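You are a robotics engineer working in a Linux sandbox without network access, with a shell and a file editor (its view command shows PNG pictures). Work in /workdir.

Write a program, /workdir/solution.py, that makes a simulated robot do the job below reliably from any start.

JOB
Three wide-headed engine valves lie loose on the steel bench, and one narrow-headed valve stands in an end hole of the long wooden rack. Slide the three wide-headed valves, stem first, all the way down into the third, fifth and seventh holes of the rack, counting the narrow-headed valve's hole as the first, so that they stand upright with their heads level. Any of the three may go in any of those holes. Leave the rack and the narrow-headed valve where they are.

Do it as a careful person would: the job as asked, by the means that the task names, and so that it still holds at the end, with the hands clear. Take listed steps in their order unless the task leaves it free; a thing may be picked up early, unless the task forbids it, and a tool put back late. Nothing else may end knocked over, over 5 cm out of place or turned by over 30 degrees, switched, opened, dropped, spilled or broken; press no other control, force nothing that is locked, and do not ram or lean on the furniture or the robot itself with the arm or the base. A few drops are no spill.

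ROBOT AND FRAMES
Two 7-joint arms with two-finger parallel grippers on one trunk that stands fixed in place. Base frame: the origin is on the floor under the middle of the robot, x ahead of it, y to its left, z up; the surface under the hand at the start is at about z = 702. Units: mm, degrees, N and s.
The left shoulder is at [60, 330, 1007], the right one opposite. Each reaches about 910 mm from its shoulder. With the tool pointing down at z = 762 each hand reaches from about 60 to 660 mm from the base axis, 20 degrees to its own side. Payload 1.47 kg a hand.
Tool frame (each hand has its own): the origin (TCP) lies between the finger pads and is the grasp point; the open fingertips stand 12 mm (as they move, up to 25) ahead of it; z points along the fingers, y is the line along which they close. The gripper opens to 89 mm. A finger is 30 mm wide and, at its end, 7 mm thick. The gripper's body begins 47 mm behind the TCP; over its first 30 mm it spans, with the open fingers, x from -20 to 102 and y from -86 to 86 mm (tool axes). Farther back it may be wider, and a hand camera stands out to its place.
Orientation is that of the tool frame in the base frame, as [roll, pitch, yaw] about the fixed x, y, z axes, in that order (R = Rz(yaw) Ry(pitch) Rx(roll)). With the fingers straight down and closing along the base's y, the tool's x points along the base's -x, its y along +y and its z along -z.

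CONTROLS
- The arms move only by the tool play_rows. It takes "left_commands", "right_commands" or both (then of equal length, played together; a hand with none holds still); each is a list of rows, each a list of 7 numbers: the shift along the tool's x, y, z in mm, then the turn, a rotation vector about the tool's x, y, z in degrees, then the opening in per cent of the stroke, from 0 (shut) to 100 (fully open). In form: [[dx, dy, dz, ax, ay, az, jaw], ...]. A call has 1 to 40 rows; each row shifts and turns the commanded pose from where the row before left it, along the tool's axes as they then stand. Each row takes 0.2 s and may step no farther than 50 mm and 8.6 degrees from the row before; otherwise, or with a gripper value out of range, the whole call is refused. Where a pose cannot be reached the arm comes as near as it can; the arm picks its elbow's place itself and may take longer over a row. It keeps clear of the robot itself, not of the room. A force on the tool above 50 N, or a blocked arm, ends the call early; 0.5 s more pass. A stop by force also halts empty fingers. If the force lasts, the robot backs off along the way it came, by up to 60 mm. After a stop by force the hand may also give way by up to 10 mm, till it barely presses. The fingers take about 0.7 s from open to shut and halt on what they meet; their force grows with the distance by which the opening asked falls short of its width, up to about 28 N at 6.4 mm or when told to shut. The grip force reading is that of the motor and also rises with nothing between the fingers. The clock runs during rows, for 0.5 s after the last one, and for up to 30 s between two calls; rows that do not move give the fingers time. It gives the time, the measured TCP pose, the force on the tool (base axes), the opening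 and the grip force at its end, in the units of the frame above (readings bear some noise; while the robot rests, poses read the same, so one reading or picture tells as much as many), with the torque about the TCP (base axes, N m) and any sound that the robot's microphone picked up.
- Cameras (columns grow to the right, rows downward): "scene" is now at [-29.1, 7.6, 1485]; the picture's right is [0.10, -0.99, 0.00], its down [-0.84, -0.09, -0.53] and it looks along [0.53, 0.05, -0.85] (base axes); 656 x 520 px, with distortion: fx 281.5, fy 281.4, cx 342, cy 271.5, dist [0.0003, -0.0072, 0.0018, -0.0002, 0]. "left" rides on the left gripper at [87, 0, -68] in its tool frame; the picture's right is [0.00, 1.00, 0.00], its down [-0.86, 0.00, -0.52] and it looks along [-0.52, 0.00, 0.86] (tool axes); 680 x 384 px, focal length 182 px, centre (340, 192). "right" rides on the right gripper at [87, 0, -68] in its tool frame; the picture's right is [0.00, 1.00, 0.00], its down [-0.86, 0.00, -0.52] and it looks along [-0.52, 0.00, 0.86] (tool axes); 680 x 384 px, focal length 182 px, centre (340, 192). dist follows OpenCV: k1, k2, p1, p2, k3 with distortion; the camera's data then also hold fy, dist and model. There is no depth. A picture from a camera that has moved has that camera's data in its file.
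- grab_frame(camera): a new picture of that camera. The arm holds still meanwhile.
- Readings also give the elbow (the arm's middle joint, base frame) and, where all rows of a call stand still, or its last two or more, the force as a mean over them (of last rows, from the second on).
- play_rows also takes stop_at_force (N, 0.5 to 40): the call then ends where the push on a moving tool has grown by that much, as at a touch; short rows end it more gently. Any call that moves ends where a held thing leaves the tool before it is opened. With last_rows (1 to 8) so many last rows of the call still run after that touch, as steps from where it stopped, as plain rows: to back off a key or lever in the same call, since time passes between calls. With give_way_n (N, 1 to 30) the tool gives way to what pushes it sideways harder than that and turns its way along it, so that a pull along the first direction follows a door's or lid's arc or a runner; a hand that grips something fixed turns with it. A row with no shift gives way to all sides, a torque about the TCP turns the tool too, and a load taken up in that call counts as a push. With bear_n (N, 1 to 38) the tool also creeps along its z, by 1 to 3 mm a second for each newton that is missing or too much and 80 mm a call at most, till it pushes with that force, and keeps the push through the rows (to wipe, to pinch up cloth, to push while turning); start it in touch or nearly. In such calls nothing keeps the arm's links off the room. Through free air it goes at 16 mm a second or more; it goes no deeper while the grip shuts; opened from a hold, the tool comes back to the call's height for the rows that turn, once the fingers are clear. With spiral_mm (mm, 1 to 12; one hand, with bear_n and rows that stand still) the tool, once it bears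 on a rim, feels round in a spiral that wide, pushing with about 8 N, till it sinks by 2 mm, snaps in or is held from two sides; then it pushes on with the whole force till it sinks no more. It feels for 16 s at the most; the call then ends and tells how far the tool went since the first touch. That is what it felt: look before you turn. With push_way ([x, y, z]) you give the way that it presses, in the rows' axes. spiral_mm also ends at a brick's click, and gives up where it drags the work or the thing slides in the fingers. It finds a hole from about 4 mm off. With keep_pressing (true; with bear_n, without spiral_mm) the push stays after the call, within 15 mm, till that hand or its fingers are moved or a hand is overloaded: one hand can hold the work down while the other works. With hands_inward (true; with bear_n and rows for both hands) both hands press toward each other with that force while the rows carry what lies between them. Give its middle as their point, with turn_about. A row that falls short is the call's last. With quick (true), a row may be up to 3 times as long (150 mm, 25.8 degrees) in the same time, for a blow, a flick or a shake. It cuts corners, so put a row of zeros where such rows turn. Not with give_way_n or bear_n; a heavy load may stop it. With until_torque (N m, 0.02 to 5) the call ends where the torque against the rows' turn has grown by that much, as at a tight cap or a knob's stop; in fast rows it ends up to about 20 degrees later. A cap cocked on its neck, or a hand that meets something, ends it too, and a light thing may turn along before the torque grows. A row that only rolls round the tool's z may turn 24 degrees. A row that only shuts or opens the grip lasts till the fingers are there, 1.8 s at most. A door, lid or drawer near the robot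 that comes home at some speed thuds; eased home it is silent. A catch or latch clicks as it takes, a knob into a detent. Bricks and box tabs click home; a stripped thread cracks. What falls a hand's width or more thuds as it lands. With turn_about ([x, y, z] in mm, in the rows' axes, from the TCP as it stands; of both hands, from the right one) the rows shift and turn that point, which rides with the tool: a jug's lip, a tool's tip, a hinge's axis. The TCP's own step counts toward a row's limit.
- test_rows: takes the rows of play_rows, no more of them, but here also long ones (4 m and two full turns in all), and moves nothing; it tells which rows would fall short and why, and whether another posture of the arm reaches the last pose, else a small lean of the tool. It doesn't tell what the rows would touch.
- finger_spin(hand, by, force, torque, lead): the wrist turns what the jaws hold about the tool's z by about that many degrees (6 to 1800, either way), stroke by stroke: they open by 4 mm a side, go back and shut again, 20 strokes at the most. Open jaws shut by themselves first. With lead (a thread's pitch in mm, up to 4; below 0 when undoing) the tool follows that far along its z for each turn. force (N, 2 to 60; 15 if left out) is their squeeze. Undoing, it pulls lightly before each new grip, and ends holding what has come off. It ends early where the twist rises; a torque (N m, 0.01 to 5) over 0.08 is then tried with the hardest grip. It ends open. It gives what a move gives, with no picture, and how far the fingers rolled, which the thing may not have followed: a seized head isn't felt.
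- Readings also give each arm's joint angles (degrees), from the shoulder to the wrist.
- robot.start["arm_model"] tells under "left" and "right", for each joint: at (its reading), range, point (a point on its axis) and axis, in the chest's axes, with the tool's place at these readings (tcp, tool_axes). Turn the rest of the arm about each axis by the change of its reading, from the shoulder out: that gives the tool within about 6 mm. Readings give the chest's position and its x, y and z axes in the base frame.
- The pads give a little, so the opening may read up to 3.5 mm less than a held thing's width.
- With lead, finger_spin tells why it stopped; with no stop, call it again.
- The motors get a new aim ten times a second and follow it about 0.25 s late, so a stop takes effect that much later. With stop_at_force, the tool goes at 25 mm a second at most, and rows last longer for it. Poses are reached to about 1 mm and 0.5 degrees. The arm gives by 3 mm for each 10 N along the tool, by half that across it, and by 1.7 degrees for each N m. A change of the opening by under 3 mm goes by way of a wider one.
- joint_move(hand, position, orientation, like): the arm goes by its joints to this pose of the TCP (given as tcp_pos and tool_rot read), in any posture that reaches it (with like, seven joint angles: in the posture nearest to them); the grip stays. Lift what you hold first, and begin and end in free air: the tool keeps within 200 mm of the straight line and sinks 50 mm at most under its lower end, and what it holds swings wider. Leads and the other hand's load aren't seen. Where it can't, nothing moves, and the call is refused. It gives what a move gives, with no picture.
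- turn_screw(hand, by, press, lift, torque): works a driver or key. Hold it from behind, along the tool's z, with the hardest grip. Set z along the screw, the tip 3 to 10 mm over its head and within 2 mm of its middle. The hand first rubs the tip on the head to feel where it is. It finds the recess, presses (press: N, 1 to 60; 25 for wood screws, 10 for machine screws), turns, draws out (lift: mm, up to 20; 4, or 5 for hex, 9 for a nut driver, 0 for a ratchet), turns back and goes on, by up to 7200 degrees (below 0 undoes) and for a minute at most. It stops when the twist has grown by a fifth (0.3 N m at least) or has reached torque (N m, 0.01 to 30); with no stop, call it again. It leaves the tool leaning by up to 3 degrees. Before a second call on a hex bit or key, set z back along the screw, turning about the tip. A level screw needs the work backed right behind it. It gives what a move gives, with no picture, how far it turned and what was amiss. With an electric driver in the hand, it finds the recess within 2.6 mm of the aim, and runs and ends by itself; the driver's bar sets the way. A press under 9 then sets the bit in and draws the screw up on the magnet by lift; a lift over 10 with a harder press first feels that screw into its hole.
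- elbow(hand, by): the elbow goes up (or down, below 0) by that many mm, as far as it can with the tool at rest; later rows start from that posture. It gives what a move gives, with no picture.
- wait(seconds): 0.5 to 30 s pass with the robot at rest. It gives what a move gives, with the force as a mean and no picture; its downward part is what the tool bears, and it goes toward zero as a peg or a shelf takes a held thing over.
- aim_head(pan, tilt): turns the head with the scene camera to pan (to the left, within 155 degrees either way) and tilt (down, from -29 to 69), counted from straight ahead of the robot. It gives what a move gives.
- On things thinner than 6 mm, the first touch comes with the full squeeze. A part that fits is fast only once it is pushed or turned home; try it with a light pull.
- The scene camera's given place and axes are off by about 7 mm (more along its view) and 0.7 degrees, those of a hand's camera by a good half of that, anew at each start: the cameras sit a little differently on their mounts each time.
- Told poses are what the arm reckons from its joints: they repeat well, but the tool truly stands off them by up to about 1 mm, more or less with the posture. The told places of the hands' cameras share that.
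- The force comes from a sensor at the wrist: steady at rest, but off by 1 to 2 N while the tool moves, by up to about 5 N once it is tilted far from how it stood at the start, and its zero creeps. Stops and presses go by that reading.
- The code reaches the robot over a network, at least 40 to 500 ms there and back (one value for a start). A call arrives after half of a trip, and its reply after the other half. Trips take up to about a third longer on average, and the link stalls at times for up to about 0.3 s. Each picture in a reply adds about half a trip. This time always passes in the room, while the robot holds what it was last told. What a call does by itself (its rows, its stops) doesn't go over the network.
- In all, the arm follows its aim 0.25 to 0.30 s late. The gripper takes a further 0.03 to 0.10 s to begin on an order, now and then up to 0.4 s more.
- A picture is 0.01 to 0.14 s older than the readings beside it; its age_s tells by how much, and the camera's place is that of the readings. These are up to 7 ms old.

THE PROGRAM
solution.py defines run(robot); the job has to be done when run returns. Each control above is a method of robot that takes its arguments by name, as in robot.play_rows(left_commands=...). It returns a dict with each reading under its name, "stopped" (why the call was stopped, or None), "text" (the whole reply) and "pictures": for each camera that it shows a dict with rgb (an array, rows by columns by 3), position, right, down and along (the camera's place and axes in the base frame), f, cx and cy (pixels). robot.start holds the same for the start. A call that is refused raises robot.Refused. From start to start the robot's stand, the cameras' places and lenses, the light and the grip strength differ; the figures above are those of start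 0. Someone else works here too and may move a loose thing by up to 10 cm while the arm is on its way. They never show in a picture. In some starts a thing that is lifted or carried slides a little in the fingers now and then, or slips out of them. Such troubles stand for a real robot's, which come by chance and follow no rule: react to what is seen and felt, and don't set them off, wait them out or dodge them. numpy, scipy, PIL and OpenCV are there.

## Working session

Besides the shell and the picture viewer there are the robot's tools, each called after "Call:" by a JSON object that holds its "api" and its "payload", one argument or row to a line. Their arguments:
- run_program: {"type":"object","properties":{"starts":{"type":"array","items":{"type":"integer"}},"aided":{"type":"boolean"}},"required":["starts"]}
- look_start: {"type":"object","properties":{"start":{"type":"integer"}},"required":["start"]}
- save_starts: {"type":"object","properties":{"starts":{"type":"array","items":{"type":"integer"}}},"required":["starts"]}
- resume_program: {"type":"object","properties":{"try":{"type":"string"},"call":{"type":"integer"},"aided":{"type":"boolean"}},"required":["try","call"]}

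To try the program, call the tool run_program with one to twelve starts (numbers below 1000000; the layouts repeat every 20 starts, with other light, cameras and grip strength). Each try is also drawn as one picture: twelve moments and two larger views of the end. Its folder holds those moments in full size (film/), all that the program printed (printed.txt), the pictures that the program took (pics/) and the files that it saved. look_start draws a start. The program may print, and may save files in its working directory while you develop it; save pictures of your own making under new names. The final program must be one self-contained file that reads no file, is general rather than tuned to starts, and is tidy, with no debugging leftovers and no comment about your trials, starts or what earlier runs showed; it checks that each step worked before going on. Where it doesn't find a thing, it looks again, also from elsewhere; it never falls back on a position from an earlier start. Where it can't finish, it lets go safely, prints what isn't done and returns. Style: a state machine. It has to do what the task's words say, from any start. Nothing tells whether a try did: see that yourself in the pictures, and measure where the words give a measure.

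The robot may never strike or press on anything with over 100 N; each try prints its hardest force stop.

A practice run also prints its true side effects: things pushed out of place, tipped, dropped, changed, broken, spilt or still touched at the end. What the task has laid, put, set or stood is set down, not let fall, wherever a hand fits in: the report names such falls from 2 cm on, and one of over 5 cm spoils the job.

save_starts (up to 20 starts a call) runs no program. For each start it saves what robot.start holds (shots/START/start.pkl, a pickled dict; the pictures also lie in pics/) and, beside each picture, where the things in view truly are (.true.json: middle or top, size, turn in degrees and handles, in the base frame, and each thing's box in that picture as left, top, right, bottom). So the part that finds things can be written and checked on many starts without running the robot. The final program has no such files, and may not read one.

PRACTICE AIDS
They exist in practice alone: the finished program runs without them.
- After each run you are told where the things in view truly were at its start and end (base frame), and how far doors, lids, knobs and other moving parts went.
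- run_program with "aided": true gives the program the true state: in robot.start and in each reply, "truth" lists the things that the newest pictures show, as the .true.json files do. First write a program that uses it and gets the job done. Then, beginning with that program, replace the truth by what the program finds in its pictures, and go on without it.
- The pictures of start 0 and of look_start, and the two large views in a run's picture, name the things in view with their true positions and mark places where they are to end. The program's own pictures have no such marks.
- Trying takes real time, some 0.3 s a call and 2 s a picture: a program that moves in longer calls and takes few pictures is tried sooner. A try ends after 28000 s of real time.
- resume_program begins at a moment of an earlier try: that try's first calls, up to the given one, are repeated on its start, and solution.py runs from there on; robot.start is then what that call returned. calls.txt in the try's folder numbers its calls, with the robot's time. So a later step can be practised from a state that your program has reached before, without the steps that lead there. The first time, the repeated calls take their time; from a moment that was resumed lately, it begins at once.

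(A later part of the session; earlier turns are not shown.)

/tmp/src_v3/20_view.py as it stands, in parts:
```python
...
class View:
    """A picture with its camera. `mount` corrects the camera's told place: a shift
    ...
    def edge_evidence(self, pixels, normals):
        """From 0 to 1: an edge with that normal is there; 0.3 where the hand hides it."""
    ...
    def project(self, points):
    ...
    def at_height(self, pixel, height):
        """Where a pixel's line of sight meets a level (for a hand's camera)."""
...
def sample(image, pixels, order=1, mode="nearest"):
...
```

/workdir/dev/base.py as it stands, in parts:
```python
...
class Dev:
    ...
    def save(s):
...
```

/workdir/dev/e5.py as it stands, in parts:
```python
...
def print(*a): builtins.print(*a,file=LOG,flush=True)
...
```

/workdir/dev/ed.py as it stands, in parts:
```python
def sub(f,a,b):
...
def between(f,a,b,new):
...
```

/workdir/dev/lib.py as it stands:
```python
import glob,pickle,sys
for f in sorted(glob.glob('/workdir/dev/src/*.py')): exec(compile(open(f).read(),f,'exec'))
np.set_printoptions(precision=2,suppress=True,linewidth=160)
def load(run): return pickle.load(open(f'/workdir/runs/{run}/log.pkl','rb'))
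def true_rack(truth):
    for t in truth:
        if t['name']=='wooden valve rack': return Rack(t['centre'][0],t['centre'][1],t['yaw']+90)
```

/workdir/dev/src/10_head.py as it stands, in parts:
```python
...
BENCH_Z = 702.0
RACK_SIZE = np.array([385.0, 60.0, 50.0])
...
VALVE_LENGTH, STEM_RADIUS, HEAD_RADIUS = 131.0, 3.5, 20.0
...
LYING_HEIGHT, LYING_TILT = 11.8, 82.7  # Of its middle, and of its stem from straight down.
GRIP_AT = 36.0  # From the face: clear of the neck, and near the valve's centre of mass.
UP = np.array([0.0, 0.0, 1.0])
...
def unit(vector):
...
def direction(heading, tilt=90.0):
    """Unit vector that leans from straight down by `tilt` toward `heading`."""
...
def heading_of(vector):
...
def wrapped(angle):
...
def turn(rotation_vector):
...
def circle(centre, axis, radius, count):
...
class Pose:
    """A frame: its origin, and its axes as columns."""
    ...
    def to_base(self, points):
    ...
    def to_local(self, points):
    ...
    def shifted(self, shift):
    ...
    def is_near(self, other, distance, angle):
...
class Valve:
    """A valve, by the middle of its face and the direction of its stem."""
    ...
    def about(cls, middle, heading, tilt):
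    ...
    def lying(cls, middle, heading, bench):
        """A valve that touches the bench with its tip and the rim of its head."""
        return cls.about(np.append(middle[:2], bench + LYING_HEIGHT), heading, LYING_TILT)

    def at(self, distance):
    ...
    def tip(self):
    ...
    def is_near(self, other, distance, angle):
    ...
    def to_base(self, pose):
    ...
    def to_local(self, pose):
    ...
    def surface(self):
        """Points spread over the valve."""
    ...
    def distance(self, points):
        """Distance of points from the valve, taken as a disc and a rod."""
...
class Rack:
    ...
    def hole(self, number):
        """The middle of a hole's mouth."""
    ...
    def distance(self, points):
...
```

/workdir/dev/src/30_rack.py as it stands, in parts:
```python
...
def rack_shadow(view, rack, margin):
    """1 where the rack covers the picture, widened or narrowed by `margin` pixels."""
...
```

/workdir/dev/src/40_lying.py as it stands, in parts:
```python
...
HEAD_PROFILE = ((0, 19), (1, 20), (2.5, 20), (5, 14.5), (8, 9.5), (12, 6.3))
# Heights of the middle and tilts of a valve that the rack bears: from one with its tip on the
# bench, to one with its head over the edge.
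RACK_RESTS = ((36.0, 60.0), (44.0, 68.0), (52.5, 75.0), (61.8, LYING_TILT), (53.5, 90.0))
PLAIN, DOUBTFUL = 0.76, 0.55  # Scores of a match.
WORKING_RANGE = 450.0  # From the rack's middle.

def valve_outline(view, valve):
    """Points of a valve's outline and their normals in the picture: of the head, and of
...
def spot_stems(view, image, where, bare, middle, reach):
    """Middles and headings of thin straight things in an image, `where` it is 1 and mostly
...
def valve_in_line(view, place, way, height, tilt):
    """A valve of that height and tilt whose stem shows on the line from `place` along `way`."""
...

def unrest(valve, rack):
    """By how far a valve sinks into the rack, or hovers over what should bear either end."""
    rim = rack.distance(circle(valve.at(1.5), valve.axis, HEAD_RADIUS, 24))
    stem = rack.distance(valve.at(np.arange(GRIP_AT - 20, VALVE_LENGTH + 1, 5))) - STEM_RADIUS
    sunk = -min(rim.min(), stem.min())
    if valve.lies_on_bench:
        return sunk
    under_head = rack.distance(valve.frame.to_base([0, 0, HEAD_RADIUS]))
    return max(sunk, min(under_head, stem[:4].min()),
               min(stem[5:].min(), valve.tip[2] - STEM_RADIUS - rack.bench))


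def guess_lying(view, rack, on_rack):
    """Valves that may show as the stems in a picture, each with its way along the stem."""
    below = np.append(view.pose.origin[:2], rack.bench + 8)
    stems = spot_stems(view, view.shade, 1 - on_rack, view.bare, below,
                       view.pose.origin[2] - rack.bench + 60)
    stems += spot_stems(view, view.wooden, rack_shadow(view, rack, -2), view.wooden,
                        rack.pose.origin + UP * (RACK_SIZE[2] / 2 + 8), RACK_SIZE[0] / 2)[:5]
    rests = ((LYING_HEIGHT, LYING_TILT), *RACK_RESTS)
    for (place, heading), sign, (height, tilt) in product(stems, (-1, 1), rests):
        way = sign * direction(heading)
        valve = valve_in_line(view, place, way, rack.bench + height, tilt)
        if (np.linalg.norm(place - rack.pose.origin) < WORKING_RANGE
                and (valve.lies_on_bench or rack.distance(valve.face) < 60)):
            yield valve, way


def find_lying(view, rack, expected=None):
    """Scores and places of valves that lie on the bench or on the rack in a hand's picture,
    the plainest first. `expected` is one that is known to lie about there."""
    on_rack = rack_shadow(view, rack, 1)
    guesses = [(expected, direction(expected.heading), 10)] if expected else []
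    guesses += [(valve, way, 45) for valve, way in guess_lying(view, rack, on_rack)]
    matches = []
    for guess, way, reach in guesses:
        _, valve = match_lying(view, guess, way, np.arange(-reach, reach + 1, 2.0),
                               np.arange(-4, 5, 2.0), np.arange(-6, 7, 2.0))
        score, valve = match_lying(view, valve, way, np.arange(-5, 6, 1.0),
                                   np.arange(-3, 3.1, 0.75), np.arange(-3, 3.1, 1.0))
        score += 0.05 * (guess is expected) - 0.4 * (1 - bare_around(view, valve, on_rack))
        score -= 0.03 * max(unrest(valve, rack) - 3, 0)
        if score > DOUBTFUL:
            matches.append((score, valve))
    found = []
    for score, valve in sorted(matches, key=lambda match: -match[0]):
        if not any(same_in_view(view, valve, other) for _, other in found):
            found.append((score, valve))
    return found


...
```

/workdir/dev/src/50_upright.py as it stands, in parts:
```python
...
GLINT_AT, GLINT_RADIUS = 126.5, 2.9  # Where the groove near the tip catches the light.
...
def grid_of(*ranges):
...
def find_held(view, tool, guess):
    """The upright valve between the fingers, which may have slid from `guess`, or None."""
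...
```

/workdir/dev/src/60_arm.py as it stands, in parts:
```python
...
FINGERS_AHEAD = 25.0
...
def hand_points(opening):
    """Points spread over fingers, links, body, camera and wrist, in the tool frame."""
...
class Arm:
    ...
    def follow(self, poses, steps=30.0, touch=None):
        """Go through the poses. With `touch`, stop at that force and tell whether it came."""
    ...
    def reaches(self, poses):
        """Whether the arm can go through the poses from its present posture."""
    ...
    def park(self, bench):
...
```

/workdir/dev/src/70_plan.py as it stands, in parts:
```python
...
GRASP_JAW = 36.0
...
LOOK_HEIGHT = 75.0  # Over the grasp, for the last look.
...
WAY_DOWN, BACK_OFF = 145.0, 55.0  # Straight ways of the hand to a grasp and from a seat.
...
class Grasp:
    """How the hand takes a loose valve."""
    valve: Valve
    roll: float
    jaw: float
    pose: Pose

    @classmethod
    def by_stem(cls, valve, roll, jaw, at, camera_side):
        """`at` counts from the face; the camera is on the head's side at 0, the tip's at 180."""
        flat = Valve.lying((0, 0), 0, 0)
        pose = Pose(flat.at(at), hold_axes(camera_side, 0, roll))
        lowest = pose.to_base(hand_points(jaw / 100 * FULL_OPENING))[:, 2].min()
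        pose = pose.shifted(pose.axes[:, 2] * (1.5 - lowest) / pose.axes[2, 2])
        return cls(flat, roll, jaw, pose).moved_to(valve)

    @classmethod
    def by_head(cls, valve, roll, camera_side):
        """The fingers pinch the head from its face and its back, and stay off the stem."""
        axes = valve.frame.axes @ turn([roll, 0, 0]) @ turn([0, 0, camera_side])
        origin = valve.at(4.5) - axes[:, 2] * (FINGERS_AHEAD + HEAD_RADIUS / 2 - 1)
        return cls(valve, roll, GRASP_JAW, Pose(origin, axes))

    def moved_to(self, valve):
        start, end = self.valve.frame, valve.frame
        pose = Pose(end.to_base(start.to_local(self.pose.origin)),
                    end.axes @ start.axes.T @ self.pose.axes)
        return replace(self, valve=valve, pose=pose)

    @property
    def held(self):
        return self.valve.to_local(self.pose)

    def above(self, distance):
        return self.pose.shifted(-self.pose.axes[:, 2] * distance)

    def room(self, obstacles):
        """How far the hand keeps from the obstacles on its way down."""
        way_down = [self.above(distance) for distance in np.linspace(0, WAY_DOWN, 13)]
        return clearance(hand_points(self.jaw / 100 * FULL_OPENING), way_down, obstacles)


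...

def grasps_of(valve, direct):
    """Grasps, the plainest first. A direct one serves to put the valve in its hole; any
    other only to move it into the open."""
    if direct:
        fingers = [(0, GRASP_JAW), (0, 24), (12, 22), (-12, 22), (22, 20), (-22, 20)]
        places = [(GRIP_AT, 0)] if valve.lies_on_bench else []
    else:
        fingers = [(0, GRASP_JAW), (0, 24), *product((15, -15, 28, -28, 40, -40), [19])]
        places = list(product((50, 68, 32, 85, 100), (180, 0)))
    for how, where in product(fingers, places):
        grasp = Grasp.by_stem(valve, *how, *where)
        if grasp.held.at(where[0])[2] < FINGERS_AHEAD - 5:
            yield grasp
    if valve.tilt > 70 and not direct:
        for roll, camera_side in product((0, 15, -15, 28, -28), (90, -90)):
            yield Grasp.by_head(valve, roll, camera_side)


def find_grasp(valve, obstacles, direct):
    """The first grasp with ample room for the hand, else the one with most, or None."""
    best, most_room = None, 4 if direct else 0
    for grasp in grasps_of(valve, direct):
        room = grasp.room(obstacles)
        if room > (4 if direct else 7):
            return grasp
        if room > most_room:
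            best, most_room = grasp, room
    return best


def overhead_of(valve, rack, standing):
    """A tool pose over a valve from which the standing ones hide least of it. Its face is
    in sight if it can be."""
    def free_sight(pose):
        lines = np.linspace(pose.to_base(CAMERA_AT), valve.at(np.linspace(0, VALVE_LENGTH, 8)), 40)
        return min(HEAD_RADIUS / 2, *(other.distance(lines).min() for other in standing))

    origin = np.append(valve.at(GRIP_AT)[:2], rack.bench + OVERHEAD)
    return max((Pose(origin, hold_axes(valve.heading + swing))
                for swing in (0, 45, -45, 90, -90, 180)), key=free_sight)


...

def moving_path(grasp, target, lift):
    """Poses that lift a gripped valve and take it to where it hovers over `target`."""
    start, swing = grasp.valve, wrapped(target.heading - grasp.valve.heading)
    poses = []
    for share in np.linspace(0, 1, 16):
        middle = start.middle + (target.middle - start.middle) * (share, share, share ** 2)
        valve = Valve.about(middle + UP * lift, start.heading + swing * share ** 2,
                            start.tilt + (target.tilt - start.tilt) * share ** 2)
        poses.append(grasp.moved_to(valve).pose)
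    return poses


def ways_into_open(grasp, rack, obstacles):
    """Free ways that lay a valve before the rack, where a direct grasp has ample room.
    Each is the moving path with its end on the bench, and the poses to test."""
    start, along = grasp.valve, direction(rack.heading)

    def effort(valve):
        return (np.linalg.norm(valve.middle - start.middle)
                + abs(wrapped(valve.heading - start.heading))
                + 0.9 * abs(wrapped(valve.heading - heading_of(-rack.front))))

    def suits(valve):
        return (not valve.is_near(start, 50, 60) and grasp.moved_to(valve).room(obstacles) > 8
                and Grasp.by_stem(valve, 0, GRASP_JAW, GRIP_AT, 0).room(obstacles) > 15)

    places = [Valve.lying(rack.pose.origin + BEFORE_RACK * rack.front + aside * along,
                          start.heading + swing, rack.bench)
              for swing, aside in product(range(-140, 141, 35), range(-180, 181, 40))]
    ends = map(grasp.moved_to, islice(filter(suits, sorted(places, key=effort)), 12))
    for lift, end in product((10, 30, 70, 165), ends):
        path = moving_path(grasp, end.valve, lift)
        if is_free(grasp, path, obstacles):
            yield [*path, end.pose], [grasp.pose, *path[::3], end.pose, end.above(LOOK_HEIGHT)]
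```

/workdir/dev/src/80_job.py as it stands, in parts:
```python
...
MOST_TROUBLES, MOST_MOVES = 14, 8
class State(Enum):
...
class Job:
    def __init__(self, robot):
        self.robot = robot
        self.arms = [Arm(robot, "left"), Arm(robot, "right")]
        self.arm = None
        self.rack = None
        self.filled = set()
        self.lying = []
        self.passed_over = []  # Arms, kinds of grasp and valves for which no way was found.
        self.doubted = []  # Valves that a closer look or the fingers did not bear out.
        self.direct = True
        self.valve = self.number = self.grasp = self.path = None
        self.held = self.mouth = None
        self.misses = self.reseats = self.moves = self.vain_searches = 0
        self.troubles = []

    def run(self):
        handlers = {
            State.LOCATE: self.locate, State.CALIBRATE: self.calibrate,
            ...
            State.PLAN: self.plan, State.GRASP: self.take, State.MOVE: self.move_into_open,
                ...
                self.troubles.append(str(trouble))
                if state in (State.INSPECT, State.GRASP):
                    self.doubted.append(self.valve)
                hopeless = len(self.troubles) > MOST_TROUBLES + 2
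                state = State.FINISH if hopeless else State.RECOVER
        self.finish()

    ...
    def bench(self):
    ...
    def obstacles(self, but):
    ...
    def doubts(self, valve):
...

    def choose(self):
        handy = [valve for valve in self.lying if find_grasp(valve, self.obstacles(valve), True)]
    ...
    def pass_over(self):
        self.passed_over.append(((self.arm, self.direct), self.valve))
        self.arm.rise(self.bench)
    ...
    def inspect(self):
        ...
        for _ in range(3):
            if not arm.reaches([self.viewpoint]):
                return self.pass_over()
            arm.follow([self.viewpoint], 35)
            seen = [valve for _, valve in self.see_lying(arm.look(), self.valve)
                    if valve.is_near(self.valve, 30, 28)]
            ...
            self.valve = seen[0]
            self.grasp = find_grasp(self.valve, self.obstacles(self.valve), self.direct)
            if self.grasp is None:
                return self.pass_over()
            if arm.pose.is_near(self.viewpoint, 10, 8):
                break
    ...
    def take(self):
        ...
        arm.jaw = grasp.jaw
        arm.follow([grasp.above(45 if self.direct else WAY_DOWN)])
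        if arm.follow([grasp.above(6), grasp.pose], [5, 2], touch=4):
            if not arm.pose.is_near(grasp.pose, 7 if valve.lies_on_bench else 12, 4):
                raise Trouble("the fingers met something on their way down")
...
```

View /tmp/o.png

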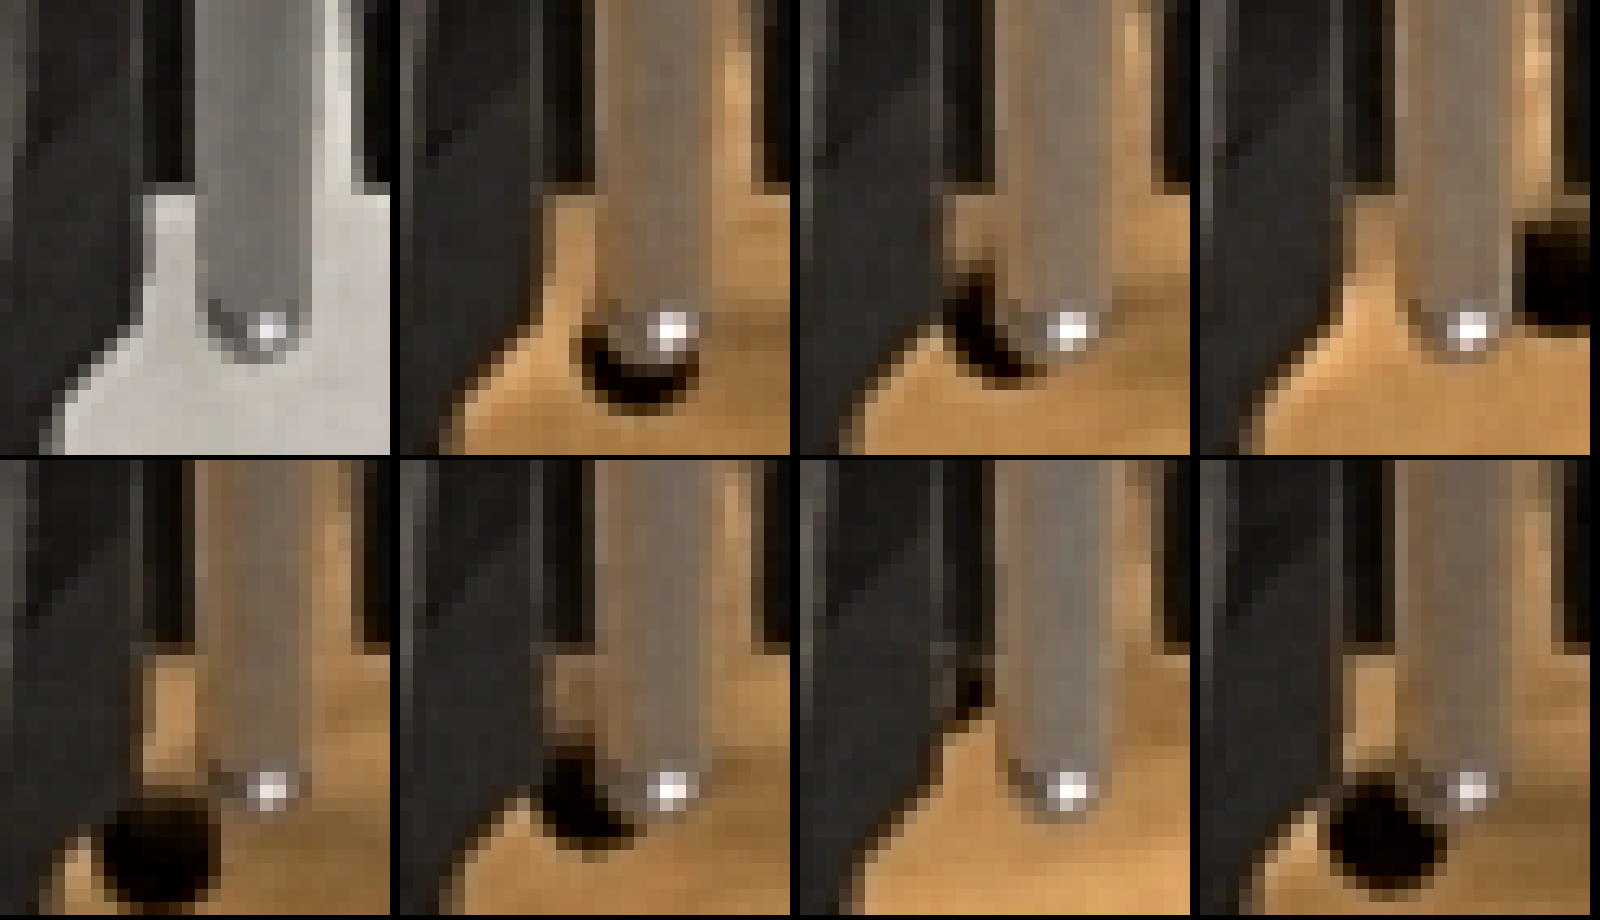

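```bash
cd /workdir/dev; cp -r src /tmp/src_v4; python3 mk_held.py | cut -c1-300; cat > t_glint.py <<'E'
exec(open('/workdir/dev/lib.py').read())
S=[p for p in pickle.load(open('/workdir/dev/held.pkl','rb')) if p['tag'] in('carry','align') and p['mount'] is not None]
def setup(p):
    c=p['cam']; v=View(p['pic'],p['mount'],p['state'][c+'_opening'])
    tool=Pose(np.array(p['state'][c+'_tcp_pos']),Rotation.from_euler('xyz',p['state'][c+'_tool_rot'],degrees=True).as_matrix())
    return v,tool,Valve(*p['held']).to_base(tool)
def old(view,valve,w=3):
    window = np.round(view.project(valve.at(GLINT_AT))) + grid_of(range(-w, w+1), range(-50, 40))
    around = np.array([(-2.5, 0), (2.5, 0), (-2, -2), (2, -2), (0, -3), (0, -6)])
    return window,sample(view.grey, window) - sample(view.grey, window[:, None] + around).max(axis=1)
def new(view,valve,w=8):
    window = np.round(view.project(valve.at(GLINT_AT))) + grid_of(range(-w, w+1), range(-50, 40))
    around = np.array([(-2, 0), (2, 0), (-2, -2), (2, -2), (0, -3), (0, -6),(0,2)])
    return window,sample(view.grey, window) - sample(view.grey, window[:, None] + around).max(axis=1)
def new2(view,valve,w=8):
    window = np.round(view.project(valve.at(GLINT_AT))) + grid_of(range(-w, w+1), range(-50, 40))
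    around = np.array([(-2.5, 0), (2.5, 0), (-2, -2), (2, -2), (0, -3), (0, -6),(0,2)])
    return window,sample(view.grey, window) - sample(view.grey, window[:, None] + around).max(axis=1)
def new3(view,valve,w=8):
    window = np.round(view.project(valve.at(GLINT_AT))) + grid_of(range(-w, w+1), range(-50, 40))
    around = np.array([(-2, 0), (2, 0), (-2, -2), (2, -2), (0, -3), (0, -6),(0,2)])
    blue=view.rgb[...,2]
    return window,sample(blue, window) - sample(blue, window[:, None] + around).max(axis=1)
R={}
for p in S:
    v,tool,g=setup(p); row={}
    for f in (old,new,new2,new3):
        w,c=f(v,g); b=w[c.argmax()]; far=np.linalg.norm(w-b,axis=1)>3
        row[f.__name__]=(b,c.max()/np.median(v.grey),c[far].max()/np.median(v.grey),b-v.project(g.at(GLINT_AT)))
    R[p['run'],p['i'],p['tag']]=row
print(len(R))
for n in ('old','new','new2','new3'):
    a=np.array([r[n][1] for r in R.values()]); b=np.array([r[n][2] for r in R.values()])
    print(n,'best 0/1/10/50',np.percentile(a,[0,1,10,50]),'second 50/90/99/100',np.percentile(b,[50,90,99,100]),'margin',np.percentile(a-b,[0,1,10]),
      'differs from old',[f'{k[0]}:{k[1]}' for k,r in R.items() if np.linalg.norm(r[n][0]-r['old'][0])>2])
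d=np.array([r['new'][3][0] for k,r in R.items() if k[2]=='carry']); print('column offsets',np.percentile(d,[0,1,10,50,90,99,100]))
E
python3 t_glint.py
```

```text
896 Counter({'align': 395, 'insert': 176, 'release': 166, 'carry': 159})
Counter({'009_start1': 126, '009_start3': 106, '020_start101': 46, '020_start100': 28, '011_start1': 27, '024_start111': 27, '020_start104': 26, '024_start107': 23, '020_start105': 22, '024_start106': 22, '016_start3': 21, '010_start2': 20, '016_start1': 19, '020_start102': 19, '020_start103': 19, '
554
old best 0/1/10/50 [0.11 0.2  0.6  1.08] second 50/90/99/100 [0.09 0.23 0.48 0.87] margin [0.02 0.06 0.49] differs from old []
new best 0/1/10/50 [0.09 0.25 0.51 0.93] second 50/90/99/100 [0.13 0.29 0.71 1.1 ] margin [0.01 0.1  0.42] differs from old ['009_start1:72', '009_start1:80', '009_start1:81', '009_start1:83', '009_start1:84', '024_start107:30', '024_start107:31', '024_start107:32', '024_start107:33', '024_start107:34', '024_start107:35', '024_start107:36', '024_start107:37']
new2 best 0/1/10/50 [0.09 0.27 0.61 1.06] second 50/90/99/100 [0.13 0.32 0.71 1.1 ] margin [0.01 0.12 0.49] differs from old ['009_start1:72', '009_start1:75', '009_start1:80', '009_start1:81', '009_start1:83', '009_start1:84', '024_start107:30', '024_start107:31', '024_start107:32', '024_start107:33', '024_start107:34', '024_start107:35', '024_start107:36', '024_start107:37']
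new3 best 0/1/10/50 [0.11 0.29 0.55 0.97] second 50/90/99/100 [0.14 0.32 0.71 1.13] margin [0.02 0.13 0.44] differs from old ['009_start1:80', '009_start1:83', '009_start1:84', '024_start107:30', '024_start107:31', '024_start107:32', '024_start107:33', '024_start107:34', '024_start107:35', '024_start107:36', '024_start107:37']
column offsets [-1.43 -1.28 -0.08  0.9   1.87  2.92  3.56]
```

```bash
cd /workdir/dev; cat >> t_glint.py <<'E'
from PIL import Image, ImageDraw
D={(p['run'],p['i'],p['tag']):p for p in S}
ks=sorted(R,key=lambda k:R[k]['new3'][1]-R[k]['new3'][2])[:8]+sorted(R,key=lambda k:-R[k]['new3'][2])[:6]+[k for k in R if k[:2] in (('009_start1',80),('009_start1',83))]
W=Image.new('RGB',(1600,1200))
for n,k in enumerate(ks):
    p=D[k]; v,tool,g=setup(p); w,c=new3(v,g); b=w[c.argmax()]; far=np.linalg.norm(w-b,axis=1)>3; s=w[far][c[far].argmax()]
    x0,y0=320,int(b[1])-60
    im=Image.fromarray(np.clip(p['pic']['rgb']*(140/np.median(v.grey)),0,255).astype(np.uint8)).crop((x0,y0,x0+40,y0+120)).resize((200,600),Image.NEAREST); d=ImageDraw.Draw(im)
    for q,col in ((b,'lime'),(s,'red')):
        u,ww=(q[0]-x0+.5)*5,(q[1]-y0+.5)*5; d.ellipse((u-15,ww-15,u+15,ww+15),outline=col)
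    d.text((2,2),f'{k[0]}:{k[1]} {R[k]["new3"][1]:.2f} {R[k]["new3"][2]:.2f}',fill='yellow'); W.paste(im,(n%8*200,n//8*600))
W.save('/tmp/o.png')
E
python3 t_glint.py >/dev/null
```

```text
(no output)
```

View /tmp/o.png

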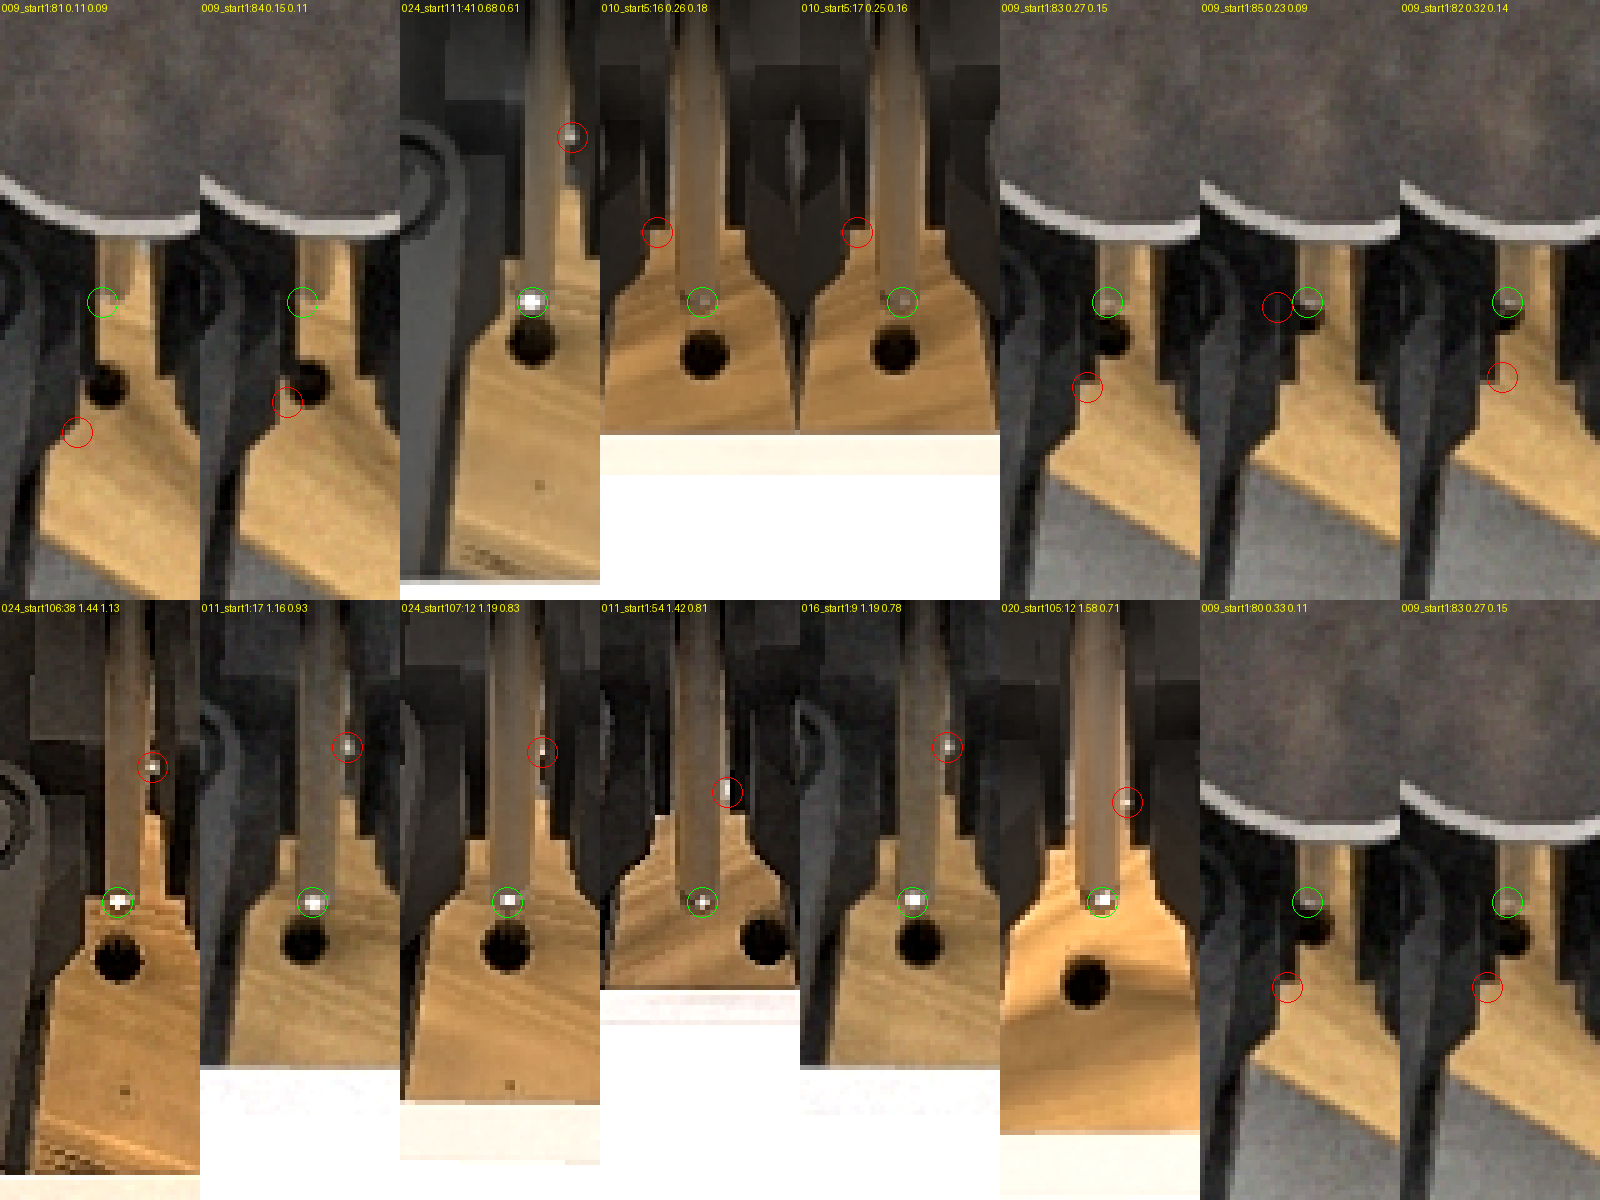

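```bash
cd /workdir/dev; cat > t_glint2.py <<'E'
src=open('/workdir/dev/t_glint.py').read()
exec(src[:src.index('R={}')])
def mk(w,k,cols,rows):
    def f(view,valve):
        window = np.round(view.project(valve.at(GLINT_AT))) + grid_of(range(-w, w+1), range(-50, 40))
        around = np.array([(-2, 0), (2, 0), (-2, -2), (2, -2), (0, -3), (0, -6),(0,2)])
        blue=view.rgb[...,2]
        c=sample(blue, window) - sample(blue, window[:, None] + around).max(axis=1)
        return window,c-k*np.ptp(sample(blue,window[:,None]+grid_of(cols,rows)),axis=1)
    return f
F={'ref':new3,'w6':mk(6,0,[0],[0]),'a':mk(6,1,[-1,1],[-4,-8]),'b':mk(6,1,[-2,0,2],[-4,-8]),'c':mk(6,1,[-1,0,1],[-4,-7,-10]),'d':mk(8,1,[-1,0,1],[-4,-7,-10]),'e':mk(6,2,[-1,0,1],[-4,-7,-10])}
R={}
for p in S:
    v,tool,g=setup(p); row={}
    for n,f in F.items():
        w,c=f(v,g); b=w[c.argmax()]; far=np.linalg.norm(w-b,axis=1)>3
        row[n]=(b,c.max()/np.median(v.grey),c[far].max()/np.median(v.grey))
    R[p['run'],p['i'],p['tag']]=row
for n in F:
    a=np.array([r[n][1] for r in R.values()]); b=np.array([r[n][2] for r in R.values()])
    print(n,'best',np.percentile(a,[0,.5,1,10,50]),'second',np.percentile(b,[50,90,99,100]),'margin',np.percentile(a-b,[0,1,10]),[f'{k[0]}:{k[1]}' for k,r in R.items() if np.linalg.norm(r[n][0]-r['ref'][0])>2])
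E
python3 t_glint2.py
```

```text
ref best [0.11 0.25 0.29 0.55 0.97] second [0.14 0.32 0.71 1.13] margin [0.02 0.13 0.44] []
w6 best [0.11 0.21 0.26 0.55 0.97] second [0.12 0.27 0.66 0.83] margin [0.02 0.14 0.45] ['024_start107:34', '024_start107:37']
a best [0.03 0.08 0.1  0.5  0.91] second [0.02 0.12 0.33 0.49] margin [0.02 0.1  0.49] ['009_start1:81', '009_start1:84', '024_start107:34', '024_start107:37']
b best [-0.01  0.01  0.05  0.47  0.88] second [0.   0.05 0.2  0.46] margin [0.   0.04 0.48] ['009_start1:81', '009_start1:83', '009_start1:84', '024_start107:34', '024_start107:37']
c best [-0.02  0.04  0.09  0.49  0.9 ] second [-0.01  0.08  0.23  0.34] margin [0.01 0.09 0.5 ] ['009_start1:81', '009_start1:84', '024_start107:34', '024_start107:37']
d best [0.   0.07 0.1  0.5  0.9 ] second [0.   0.11 0.29 0.39] margin [0.01 0.08 0.5 ] ['009_start1:81', '009_start1:84']
e best [-0.06 -0.05 -0.04  0.45  0.84] second [-0.03  0.01  0.15  0.22] margin [0.   0.04 0.47] ['009_start1:72', '009_start1:79', '009_start1:80', '009_start1:81', '009_start1:83', '009_start1:84', '024_start107:34', '024_start107:37']
```

```bash
cd /workdir/dev; cat ed.py; cat > /tmp/e.py <<'E'
exec(open('/workdir/dev/ed.py').read())
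between('50_upright.py','''    window = np.round(view.project(valve.at(GLINT_AT)))''','''    brightness = sample(view.grey, spot)''',
'''    window = np.round(view.project(valve.at(GLINT_AT))) + grid_of(range(-7, 8), range(-50, 40))
    around = np.array([(-2, 0), (2, 0), (-2, -2), (2, -2), (0, -3), (0, -6), (0, 2)])
    blue = view.rgb[..., 2]
    contrast = sample(blue, window) - sample(blue, window[:, None] + around).max(axis=1)
    uneven = np.ptp(sample(blue, window[:, None] + grid_of((-1, 0, 1), (-4, -7, -10))), axis=1)
    best = np.argmax(contrast - uneven)  # The stem over the glint is even.
    if contrast[best] < 0.12 * np.median(view.grey):
        return None
    spot = window[best] + grid_of(range(-2, 3), range(-2, 2))
''')
E
python3 /tmp/e.py; sed -n '/^def find_glint/,/^def fit_valve/p' src/50_upright.py
```

```text
def sub(f,a,b):
    s=open('/workdir/dev/src/'+f).read(); assert s.count(a)==1,(f,a,s.count(a)); open('/workdir/dev/src/'+f,'w').write(s.replace(a,b))
def between(f,a,b,new):
    s=open('/workdir/dev/src/'+f).read(); i=s.index(a); j=s.index(b,i); open('/workdir/dev/src/'+f,'w').write(s[:i]+new+s[j:])
def find_glint(view, valve):
    """The bright spot near a held valve's tip, moved onto the stem's middle line, or None."""
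    window = np.round(view.project(valve.at(GLINT_AT))) + grid_of(range(-7, 8), range(-50, 40))
    around = np.array([(-2, 0), (2, 0), (-2, -2), (2, -2), (0, -3), (0, -6), (0, 2)])
    blue = view.rgb[..., 2]
    contrast = sample(blue, window) - sample(blue, window[:, None] + around).max(axis=1)
    uneven = np.ptp(sample(blue, window[:, None] + grid_of((-1, 0, 1), (-4, -7, -10))), axis=1)
    best = np.argmax(contrast - uneven)  # The stem over the glint is even.
    if contrast[best] < 0.12 * np.median(view.grey):
        return None
    spot = window[best] + grid_of(range(-2, 3), range(-2, 2))
    brightness = sample(view.grey, spot)
    weight = np.maximum(brightness - (brightness.max() + brightness.min()) / 2, 0)
    glint = weight @ spot / weight.sum()
    stem = glint - np.outer(range(3, 9), (0, 1))
    middles = []
    for side in (-1, 1):
        edge, strength = steepest_rise(view.rgb[..., 0], stem + (STEM_PIXELS * side, 0),
                                       np.tile((side, 0), (len(stem), 1)), 2.5)
        if np.median(strength) > 7:
            middles.append(np.median(edge[:, 0]) - STEM_PIXELS * side)
    return np.array([np.mean(middles or glint[0]), glint[1]])


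def fit_valve(view, valve, end_misses):
```

```bash
cd /workdir/dev; nproc; cat > t_held2.py <<'E'
"""find_held on all real pictures, against another source tree: t_held2.py /tmp/src_v4"""
import sys,glob,pickle,types
from multiprocessing import Pool
def mod(d):
    m=types.ModuleType('m'+str(abs(hash(d)))); sys.modules[m.__name__]=m
    for f in sorted(glob.glob(d+'/*.py')): exec(compile(open(f).read(),f,'exec'),m.__dict__)
    return m
A,B=mod('/workdir/dev/src'),mod(sys.argv[1]); np=A.np; np.set_printoptions(precision=2,suppress=True,linewidth=160)
S=[p for p in pickle.load(open('/workdir/dev/held.pkl','rb')) if p['tag'] in('carry','align') and p['mount'] is not None]
def one(k):
    p=S[k]; out=[]
    for m in (A,B):
        c=p['cam']; v=m.View(p['pic'],p['mount'],p['state'][c+'_opening'])
        tool=m.Pose(np.array(p['state'][c+'_tcp_pos']),m.Rotation.from_euler('xyz',p['state'][c+'_tool_rot'],degrees=True).as_matrix())
        f=m.find_held(v,tool,m.Valve(*p['held']).to_base(tool)); out.append(f and f.to_local(tool).tip)
    return out
R=[one(k) for k in range(len(S))]
name=lambda p:f"{p['run']}:{p['i']}"
for j,n in enumerate(('new','old')):
    print(n,'none',[name(p) for p,r in zip(S,R) if r[j] is None])
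    J=[(np.abs(a[j]-b[j]).max(),name(q)) for p,q,a,b in zip(S,S[1:],R,R[1:]) if p['hold']==q['hold'] and q['i']==p['i']+1 and a[j] is not None and b[j] is not None]
    print('  step 50/90/99',np.percentile([x[0] for x in J],[50,90,99]),[(round(float(x),1),k) for x,k in J if x>2])
print('differ',[(name(p),r[0]-r[1]) for p,r in zip(S,R) if r[0] is not None and r[1] is not None and np.abs(r[0]-r[1]).max()>0.6])
E
time python3 t_held2.py /tmp/src_v4
```

```text
2
new none ['009_start1:81', '009_start1:84']
  step 50/90/99 [0.36 0.74 1.31] [(3.0, '024_start106:8')]
old none ['024_start107:32', '024_start107:35']
  step 50/90/99 [0.37 0.82 9.08] [(9.9, '009_start1:80'), (9.1, '009_start1:81'), (12.4, '009_start1:83'), (9.1, '009_start1:84'), (21.2, '009_start1:85'), (3.0, '024_start106:8'), (4.1, '024_start107:34'), (4.6, '024_start107:37')]
differ [('009_start1:72', array([-0.16, -1.18, -0.77])), ('009_start1:80', array([2.12, 1.41, 9.72])), ('009_start1:83', array([ 2.07,  1.5 , 11.29])), ('024_start107:30', array([ 0.05,  3.63, -7.97])), ('024_start107:31', array([ 0.37,  3.37, -8.13])), ('024_start107:33', array([ 0.18,  5.3 , -2.29])), ('024_start107:34', array([ 0.37,  3.32, -6.57])), ('024_start107:36', array([ 0.16,  5.35, -3.36])), ('024_start107:37', array([ 0.43,  3.35, -8.11]))]
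real	1m1.827s
user	0m55.753s
sys	0m6.108s
```

```bash
cd /workdir/dev; cat > /tmp/e.py <<'E'
exec(open('/workdir/dev/ed.py').read())
sub('10_head.py','''GRIP_AT = 36.0''','''FACE_DOWN = 179.9  # The tilt of a valve that stands on its face; it still has a heading.
GRIP_AT = 36.0''')
between('10_head.py','''    @property
    def lies_on_bench''','''    @property
    def frame''','''    @property
    def lies_flat(self):
        """Whether it touches the bench with its tip and the rim of its head."""
        return max(self.face[2], self.tip[2]) < BENCH_Z + 1.5 * HEAD_RADIUS

    @property
    def is_face_down(self):
        return self.tilt > FACE_DOWN - 10

''')
sub('10_head.py','''        """A valve that touches the bench with its tip and the rim of its head."""
        return cls.about(np.append''','''        return cls.about(np.append''')

between('40_lying.py','''# Heights of the middle and tilts''','''PLAIN, DOUBTFUL''','''# Heights of the middle and tilts of a valve that the rack bears: from one with its tip on the
# bench, over those on top, to one with its head on the bench.
RACK_RESTS = ((36.0, 60.0), (44.0, 68.0), (52.5, 75.0), (61.8, LYING_TILT), (53.5, 90.0),
              (40.0, 109.0), (47.5, 117.0), (55.5, 127.0), (62.0, 138.0))
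''')
between('40_lying.py','''def unrest(valve, rack):''','''def find_lying''','''def unrest(valve, rack):
    """By how far a valve sinks into the rack, or hovers over what should bear either end."""
    rim = circle(valve.at(1.5), valve.axis, HEAD_RADIUS, 24)
    stem = rack.distance(valve.at(np.arange(GRIP_AT - 20, VALVE_LENGTH + 1, 5))) - STEM_RADIUS
    under_head = rack.distance(valve.frame.to_base([0, 0, HEAD_RADIUS]))
    head_gap = min(under_head, stem[:4].min(), rim[:, 2].min() - rack.bench)
    tail_gap = min(stem[5:].min(), valve.tip[2] - STEM_RADIUS - rack.bench)
    return max(-rack.distance(rim).min(), -stem.min(), head_gap, tail_gap * (not valve.is_face_down))


def runs_on(view, valve):
    """From 0 to 1: the edges of the stem go on beyond the tip."""
    longer = Valve(valve.at(40.0), valve.axis)
    return min(view.edge_evidence(view.project(points[-5:]), normals[-5:]).mean()
               for points, normals in valve_outline(view, longer)[1:])


def guess_lying(view, rack, on_rack):
    """Valves that may show as the stems in a picture, each with its way along the stem."""
    below = np.append(view.pose.origin[:2], rack.bench + 8)
    stems = spot_stems(view, view.shade, 1 - on_rack, view.bare, below,
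                       view.pose.origin[2] - rack.bench + 60)
    stems += spot_stems(view, view.wooden, rack_shadow(view, rack, -2), view.wooden,
                        rack.pose.origin + UP * (RACK_SIZE[2] / 2 + 8), RACK_SIZE[0] / 2)[:5]
    for (place, heading), sign in product(stems, (-1, 1)):
        way, away = sign * direction(heading), (place - below) * (1, 1, 0)
        if np.linalg.norm(place - rack.pose.origin) > WORKING_RANGE:
            continue
        yield valve_in_line(view, place, way, rack.bench + LYING_HEIGHT, LYING_TILT), way
        for height, tilt in RACK_RESTS:
            valve = valve_in_line(view, place, way, rack.bench + height, tilt)
            if rack.distance(valve.face if tilt <= 90 else valve.middle) < 60:
                yield valve, way
        if way @ unit(away) > 0.98:  # An upright stem points away from the spot under the eye.
            middle = view.at_height(view.project(place), rack.bench + VALVE_LENGTH / 2)
            yield Valve.about(middle, heading_of(away), FACE_DOWN), unit(away)


''')
sub('40_lying.py','''        score -= 0.03 * max(unrest(valve, rack) - 3, 0)
''','''        score -= 0.03 * max(unrest(valve, rack) - 3, 0) + 0.3 * max(runs_on(view, valve) - 0.4, 0)
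''')

sub('70_plan.py','''    def moved_to(self, valve):''','''    @classmethod
    def by_tip(cls, valve, heading):
        """For a valve on its face: the fingers slant down along the stem, so that they can
        lay it flat, with its tip toward `heading`."""
        valve = Valve.about(valve.middle, heading, FACE_DOWN)
        axes = valve.frame.axes @ turn([0, 60, 0])
        return cls(valve, 0, GRASP_JAW, Pose(valve.at(105.0) - axes[:, 2] * 13, axes))

    def moved_to(self, valve):''')
between('70_plan.py','''def grasps_of(valve, direct):''','''def overhead_of''','''def grasps_of(valve, direct):
    """Grasps, the plainest first. A direct one serves to put the valve in its hole; any
    other only to move it into the open."""
    if direct:
        fingers = [(0, GRASP_JAW), (0, 24), (12, 22), (-12, 22), (22, 20), (-22, 20)]
        places = [(GRIP_AT, 0)] if valve.lies_flat else []
    elif valve.is_face_down:
        yield from (Grasp.by_tip(valve, heading) for heading in (0, 45, -45, 90, -90, 135, -135))
        return
    else:
        fingers = [(0, GRASP_JAW), (0, 24), *product((15, -15, 28, -28, 40, -40), [19])]
        places = list(product((50, 68, 32, 85, 100), (180, 0)))
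    for how, where in product(fingers, places):
        grasp = Grasp.by_stem(valve, *how, *where)
        if grasp.held.at(where[0])[2] < FINGERS_AHEAD - 5:
            yield grasp
    if 70 < valve.tilt < 100 and not direct:
        for roll, camera_side in product((0, 15, -15, 28, -28), (90, -90)):
            yield Grasp.by_head(valve, roll, camera_side)


def find_grasp(valve, obstacles, direct, failed=()):
    """The first grasp with ample room for the hand, else the one with most, or None.
    Those like one that has `failed` are left out."""
    best, most_room = None, 4 if direct else 0
    for grasp in grasps_of(valve, direct):
        if any(grasp.pose.is_near(other.pose, 50, 25) for other in failed):
            continue
        room = grasp.room(obstacles)
        if room > (4 if direct else 7):
            return grasp
        if room > most_room:
            best, most_room = grasp, room
    return best


''')
between('70_plan.py','''def moving_path(grasp, target, lift):''','''def ways_into_open''','''def moving_path(grasp, target, lift, bench):
    """Poses that lift a gripped valve and take it to where it hovers over `target`."""
    start, swing = grasp.valve, wrapped(target.heading - grasp.valve.heading)
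    points = np.vstack([grasp.held.surface(), hand_points(2 * STEM_RADIUS)])
    poses = []
    for share in np.linspace(0, 1, 16):
        middle = start.middle + (target.middle - start.middle) * (share, share, share ** 2)
        valve = Valve.about(middle, start.heading + swing * share ** 2,
                            start.tilt + (target.tilt - start.tilt) * share ** 2)
        pose = grasp.moved_to(valve).pose
        poses.append(pose.shifted(UP * (lift + max(bench - pose.to_base(points)[:, 2].min(), 0))))
    return poses


''')
sub('70_plan.py','moving_path(grasp, end.valve, lift)','moving_path(grasp, end.valve, lift, rack.bench)')

sub('80_job.py','''        self.passed_over = []  # Arms, kinds of grasp and valves for which no way was found.''','''        self.passed_over = []  # Arms, kinds and grasps for which no way was found.''')
sub('80_job.py','''                if state in (State.INSPECT, State.GRASP):
                    self.doubted.append(self.valve)
''','''                if state in (State.INSPECT, State.GRASP):
                    self.doubted.append(self.valve)
                    self.passed_over.append((self.arm, self.direct, self.grasp))
''')
between('80_job.py','''    def choose(self):''','''        self.passed_over = []
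        self.vain_searches''','''    def failed_grasps(self, arm, direct, valve):
        return [grasp for *how, grasp in self.passed_over
                if how == [arm, direct] and valve.is_near(grasp.valve, 20, 20)]

    def grasp_for(self, arm, direct, valve):
        return find_grasp(valve, self.obstacles(valve), direct,
                          self.failed_grasps(arm, direct, valve))

    def choose(self):
        handy = [valve for valve in self.lying
                 if (valve.at(GRIP_AT) - self.rack.pose.origin) @ self.rack.front > 0
                 and find_grasp(valve, self.obstacles(valve), True)]

        def effort(option):
            """Valves that are hard to get at are moved first, others as a last resort.
            A level hand has most room when it works across the body."""
            direct, arm, number, valve = option
            detour = 0 if direct else 1.5 if valve in handy else -0.5
            aside = arm.sign * self.rack.hole(number)[1]
            return (self.doubts(valve) + detour, len(self.failed_grasps(arm, direct, valve)),
                    direct and arm.failures, direct and aside > 0, arm is not self.arm, aside,
                    arm.sign * valve.middle[1])

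        kinds = (True, False) if self.moves < MOST_MOVES else (True,)
        options = product(kinds, self.arms, self.open_holes, self.lying)
        for direct, arm, number, valve in sorted(options, key=effort):
            self.direct, self.valve, self.number = direct, valve, number
            self.grasp = self.grasp_for(arm, direct, valve)
            if self.grasp and arm is self.arm:
                return State.INSPECT
            if self.grasp:
                self.arm.park(self.bench)
                self.arm = arm
                return State.CALIBRATE if arm.mount is None else State.INSPECT
''')
sub('80_job.py','''        self.passed_over.append(((self.arm, self.direct), self.valve))''','''        self.passed_over.append((self.arm, self.direct, self.grasp))''')
sub('80_job.py','''            if not arm.reaches([self.viewpoint]):
                return self.pass_over()
            arm.follow([self.viewpoint], 35)
''','''            if not arm.reaches([self.viewpoint]) or arm.follow([self.viewpoint], touch=6):
                return self.pass_over()
''')
sub('80_job.py','''            self.grasp = find_grasp(self.valve, self.obstacles(self.valve), self.direct)
            if self.grasp is None:
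                return self.pass_over()
''','''            grasp = self.grasp_for(arm, self.direct, self.valve)
            if grasp is None:
                return self.pass_over()
            self.grasp = grasp
''')
sub('80_job.py','''        arm.follow([grasp.above(45 if self.direct else WAY_DOWN)])
        if arm.follow([grasp.above(6), grasp.pose], [5, 2], touch=4):
            if not arm.pose.is_near(grasp.pose, 7 if valve.lies_on_bench else 12, 4):''','''        start = grasp.above(LOOK_HEIGHT if self.direct else WAY_DOWN)
        if arm.follow([start, grasp.above(6), grasp.pose], [30, 5, 2], touch=4):
            if not arm.pose.is_near(grasp.pose, 7 if valve.lies_flat else 12, 4):''')
E
python3 /tmp/e.py; grep -n "lies_on_bench" src/*; cat t_loose.py mk_set.py
```

```text
exec(open('/workdir/dev/lib.py').read())
import time
from multiprocessing import Pool
S=pickle.load(open('/workdir/dev/loose.pkl','rb'))
if len(sys.argv)>1: S=[s for s in S if s['run'].startswith(tuple(sys.argv[1].split(',')))]
def one(s):
    v=View(s['pic'],s['mount'],s['opening']); rack=Rack(*s['rack']); t=time.process_time()
    st=[rack.seated(n) for n in (1,3,5,7) if n==1 or (s['run']=='020_start105' and n>3) or any(np.linalg.norm(rack.seated(n).middle-np.array(c))<15 for c in s['up'])]
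    F=[f for f in find_lying(v,rack) if not any(same_in_view(v,f[1],o) for o in st)]; t=time.process_time()-t
    out=[]
    for c,tilt in s['valves']:
        c=np.array(c); px=v.project(c)
        ring=v.project(c+65*circle(np.zeros(3),UP,1,8))
        vis=v.shows(ring).mean()>0.8 and np.linalg.norm((c-v.pose.origin)[:2])<v.pose.origin[2]-702+30
        m=[f for f in F if np.linalg.norm(f[1].middle-c)<12]
        out.append((('hit' if m[0][0]>PLAIN else 'weak') if m else 'MISS' if vis else 'hidden',c,tilt,m and (np.linalg.norm(m[0][1].middle-c),m[0][1].tilt,m[0][0])))
    for sc,f in F:
        if not any(np.linalg.norm(f.middle-np.array(c))<12 for c,_ in s['valves']): out.append(('FALSE' if sc>PLAIN else 'false',f.middle,round(f.tilt),(0,0,sc)))
    return out,t
if __name__=='__main__':
    R=Pool(2).map(one,S)
    import collections
    print(collections.Counter(o[0] for r,_ in R for o in r),'time',np.mean([t for _,t in R]))
    print('err',np.percentile([o[3][0] for r,_ in R for o in r if o[0]=='hit'],[50,90,100]))
    for s,(r,_) in zip(S,R):
        bad=[f'{o[0]} {np.round(o[1]).astype(int)} t{o[2]:.0f}'+(f' s{o[3][2]:.2f}' if o[3] else '')+(f' as t{o[3][1]:.0f} e{o[3][0]:.0f}' if o[0]=='hit' else '') for o in r if o[0] in('MISS','FALSE','weak') or o[0]=='false' and o[3][2]>0.64 or o[0]=='hit' and (o[2]<80 or o[3][1]<80)]
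        if bad: print(s['run'],s['i'],s['tag'][0],np.round(s['pic']['position']).astype(int),'|',' ; '.join(bad))
# collects survey/inspect pictures with truth into /workdir/dev/loose.pkl
exec(open('/workdir/dev/lib.py').read())
import os
S=[]
for d in sorted(glob.glob('/workdir/runs/*_start*')):
    run=os.path.basename(d)
    if int(run[:3])<8 or int(run[:3])==9 or not os.path.exists(d+'/log.pkl'): continue
    L=load(run); seen=set()
    for i,e in enumerate(L):
        if run=='020_start105' and 45<=i<=50: e['reply']['truth']=[dict(name='inlet valve',centre=[469,107,756],tilt=90)]
        if e['tag'] not in('survey','inspect') or 'truth' not in e['reply']: continue
        vs=[(tuple(t['centre']),t['tilt']) for t in e['reply']['truth'] if t['name']=='inlet valve' and 700<t['centre'][2]<770]; up=[tuple(t['centre']) for t in e['reply']['truth'] if t['name'].endswith('t valve') and t['centre'][2]>=770]
        key=(tuple(np.round(np.array(e['pic']['position'])/25)),tuple(sorted((round(c[0]/12),round(c[1]/12)) for c,_ in vs)))
        if key in seen: continue
        seen.add(key)
        S.append(dict(run=run,i=i,tag=e['tag'],pic=e['pic'],mount=e['mount'],rack=e['rack'],opening=e['state'][e['cam']+'_opening'],valves=vs,up=up))
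pickle.dump(S,open('/workdir/dev/loose.pkl','wb')); print(len(S))
```

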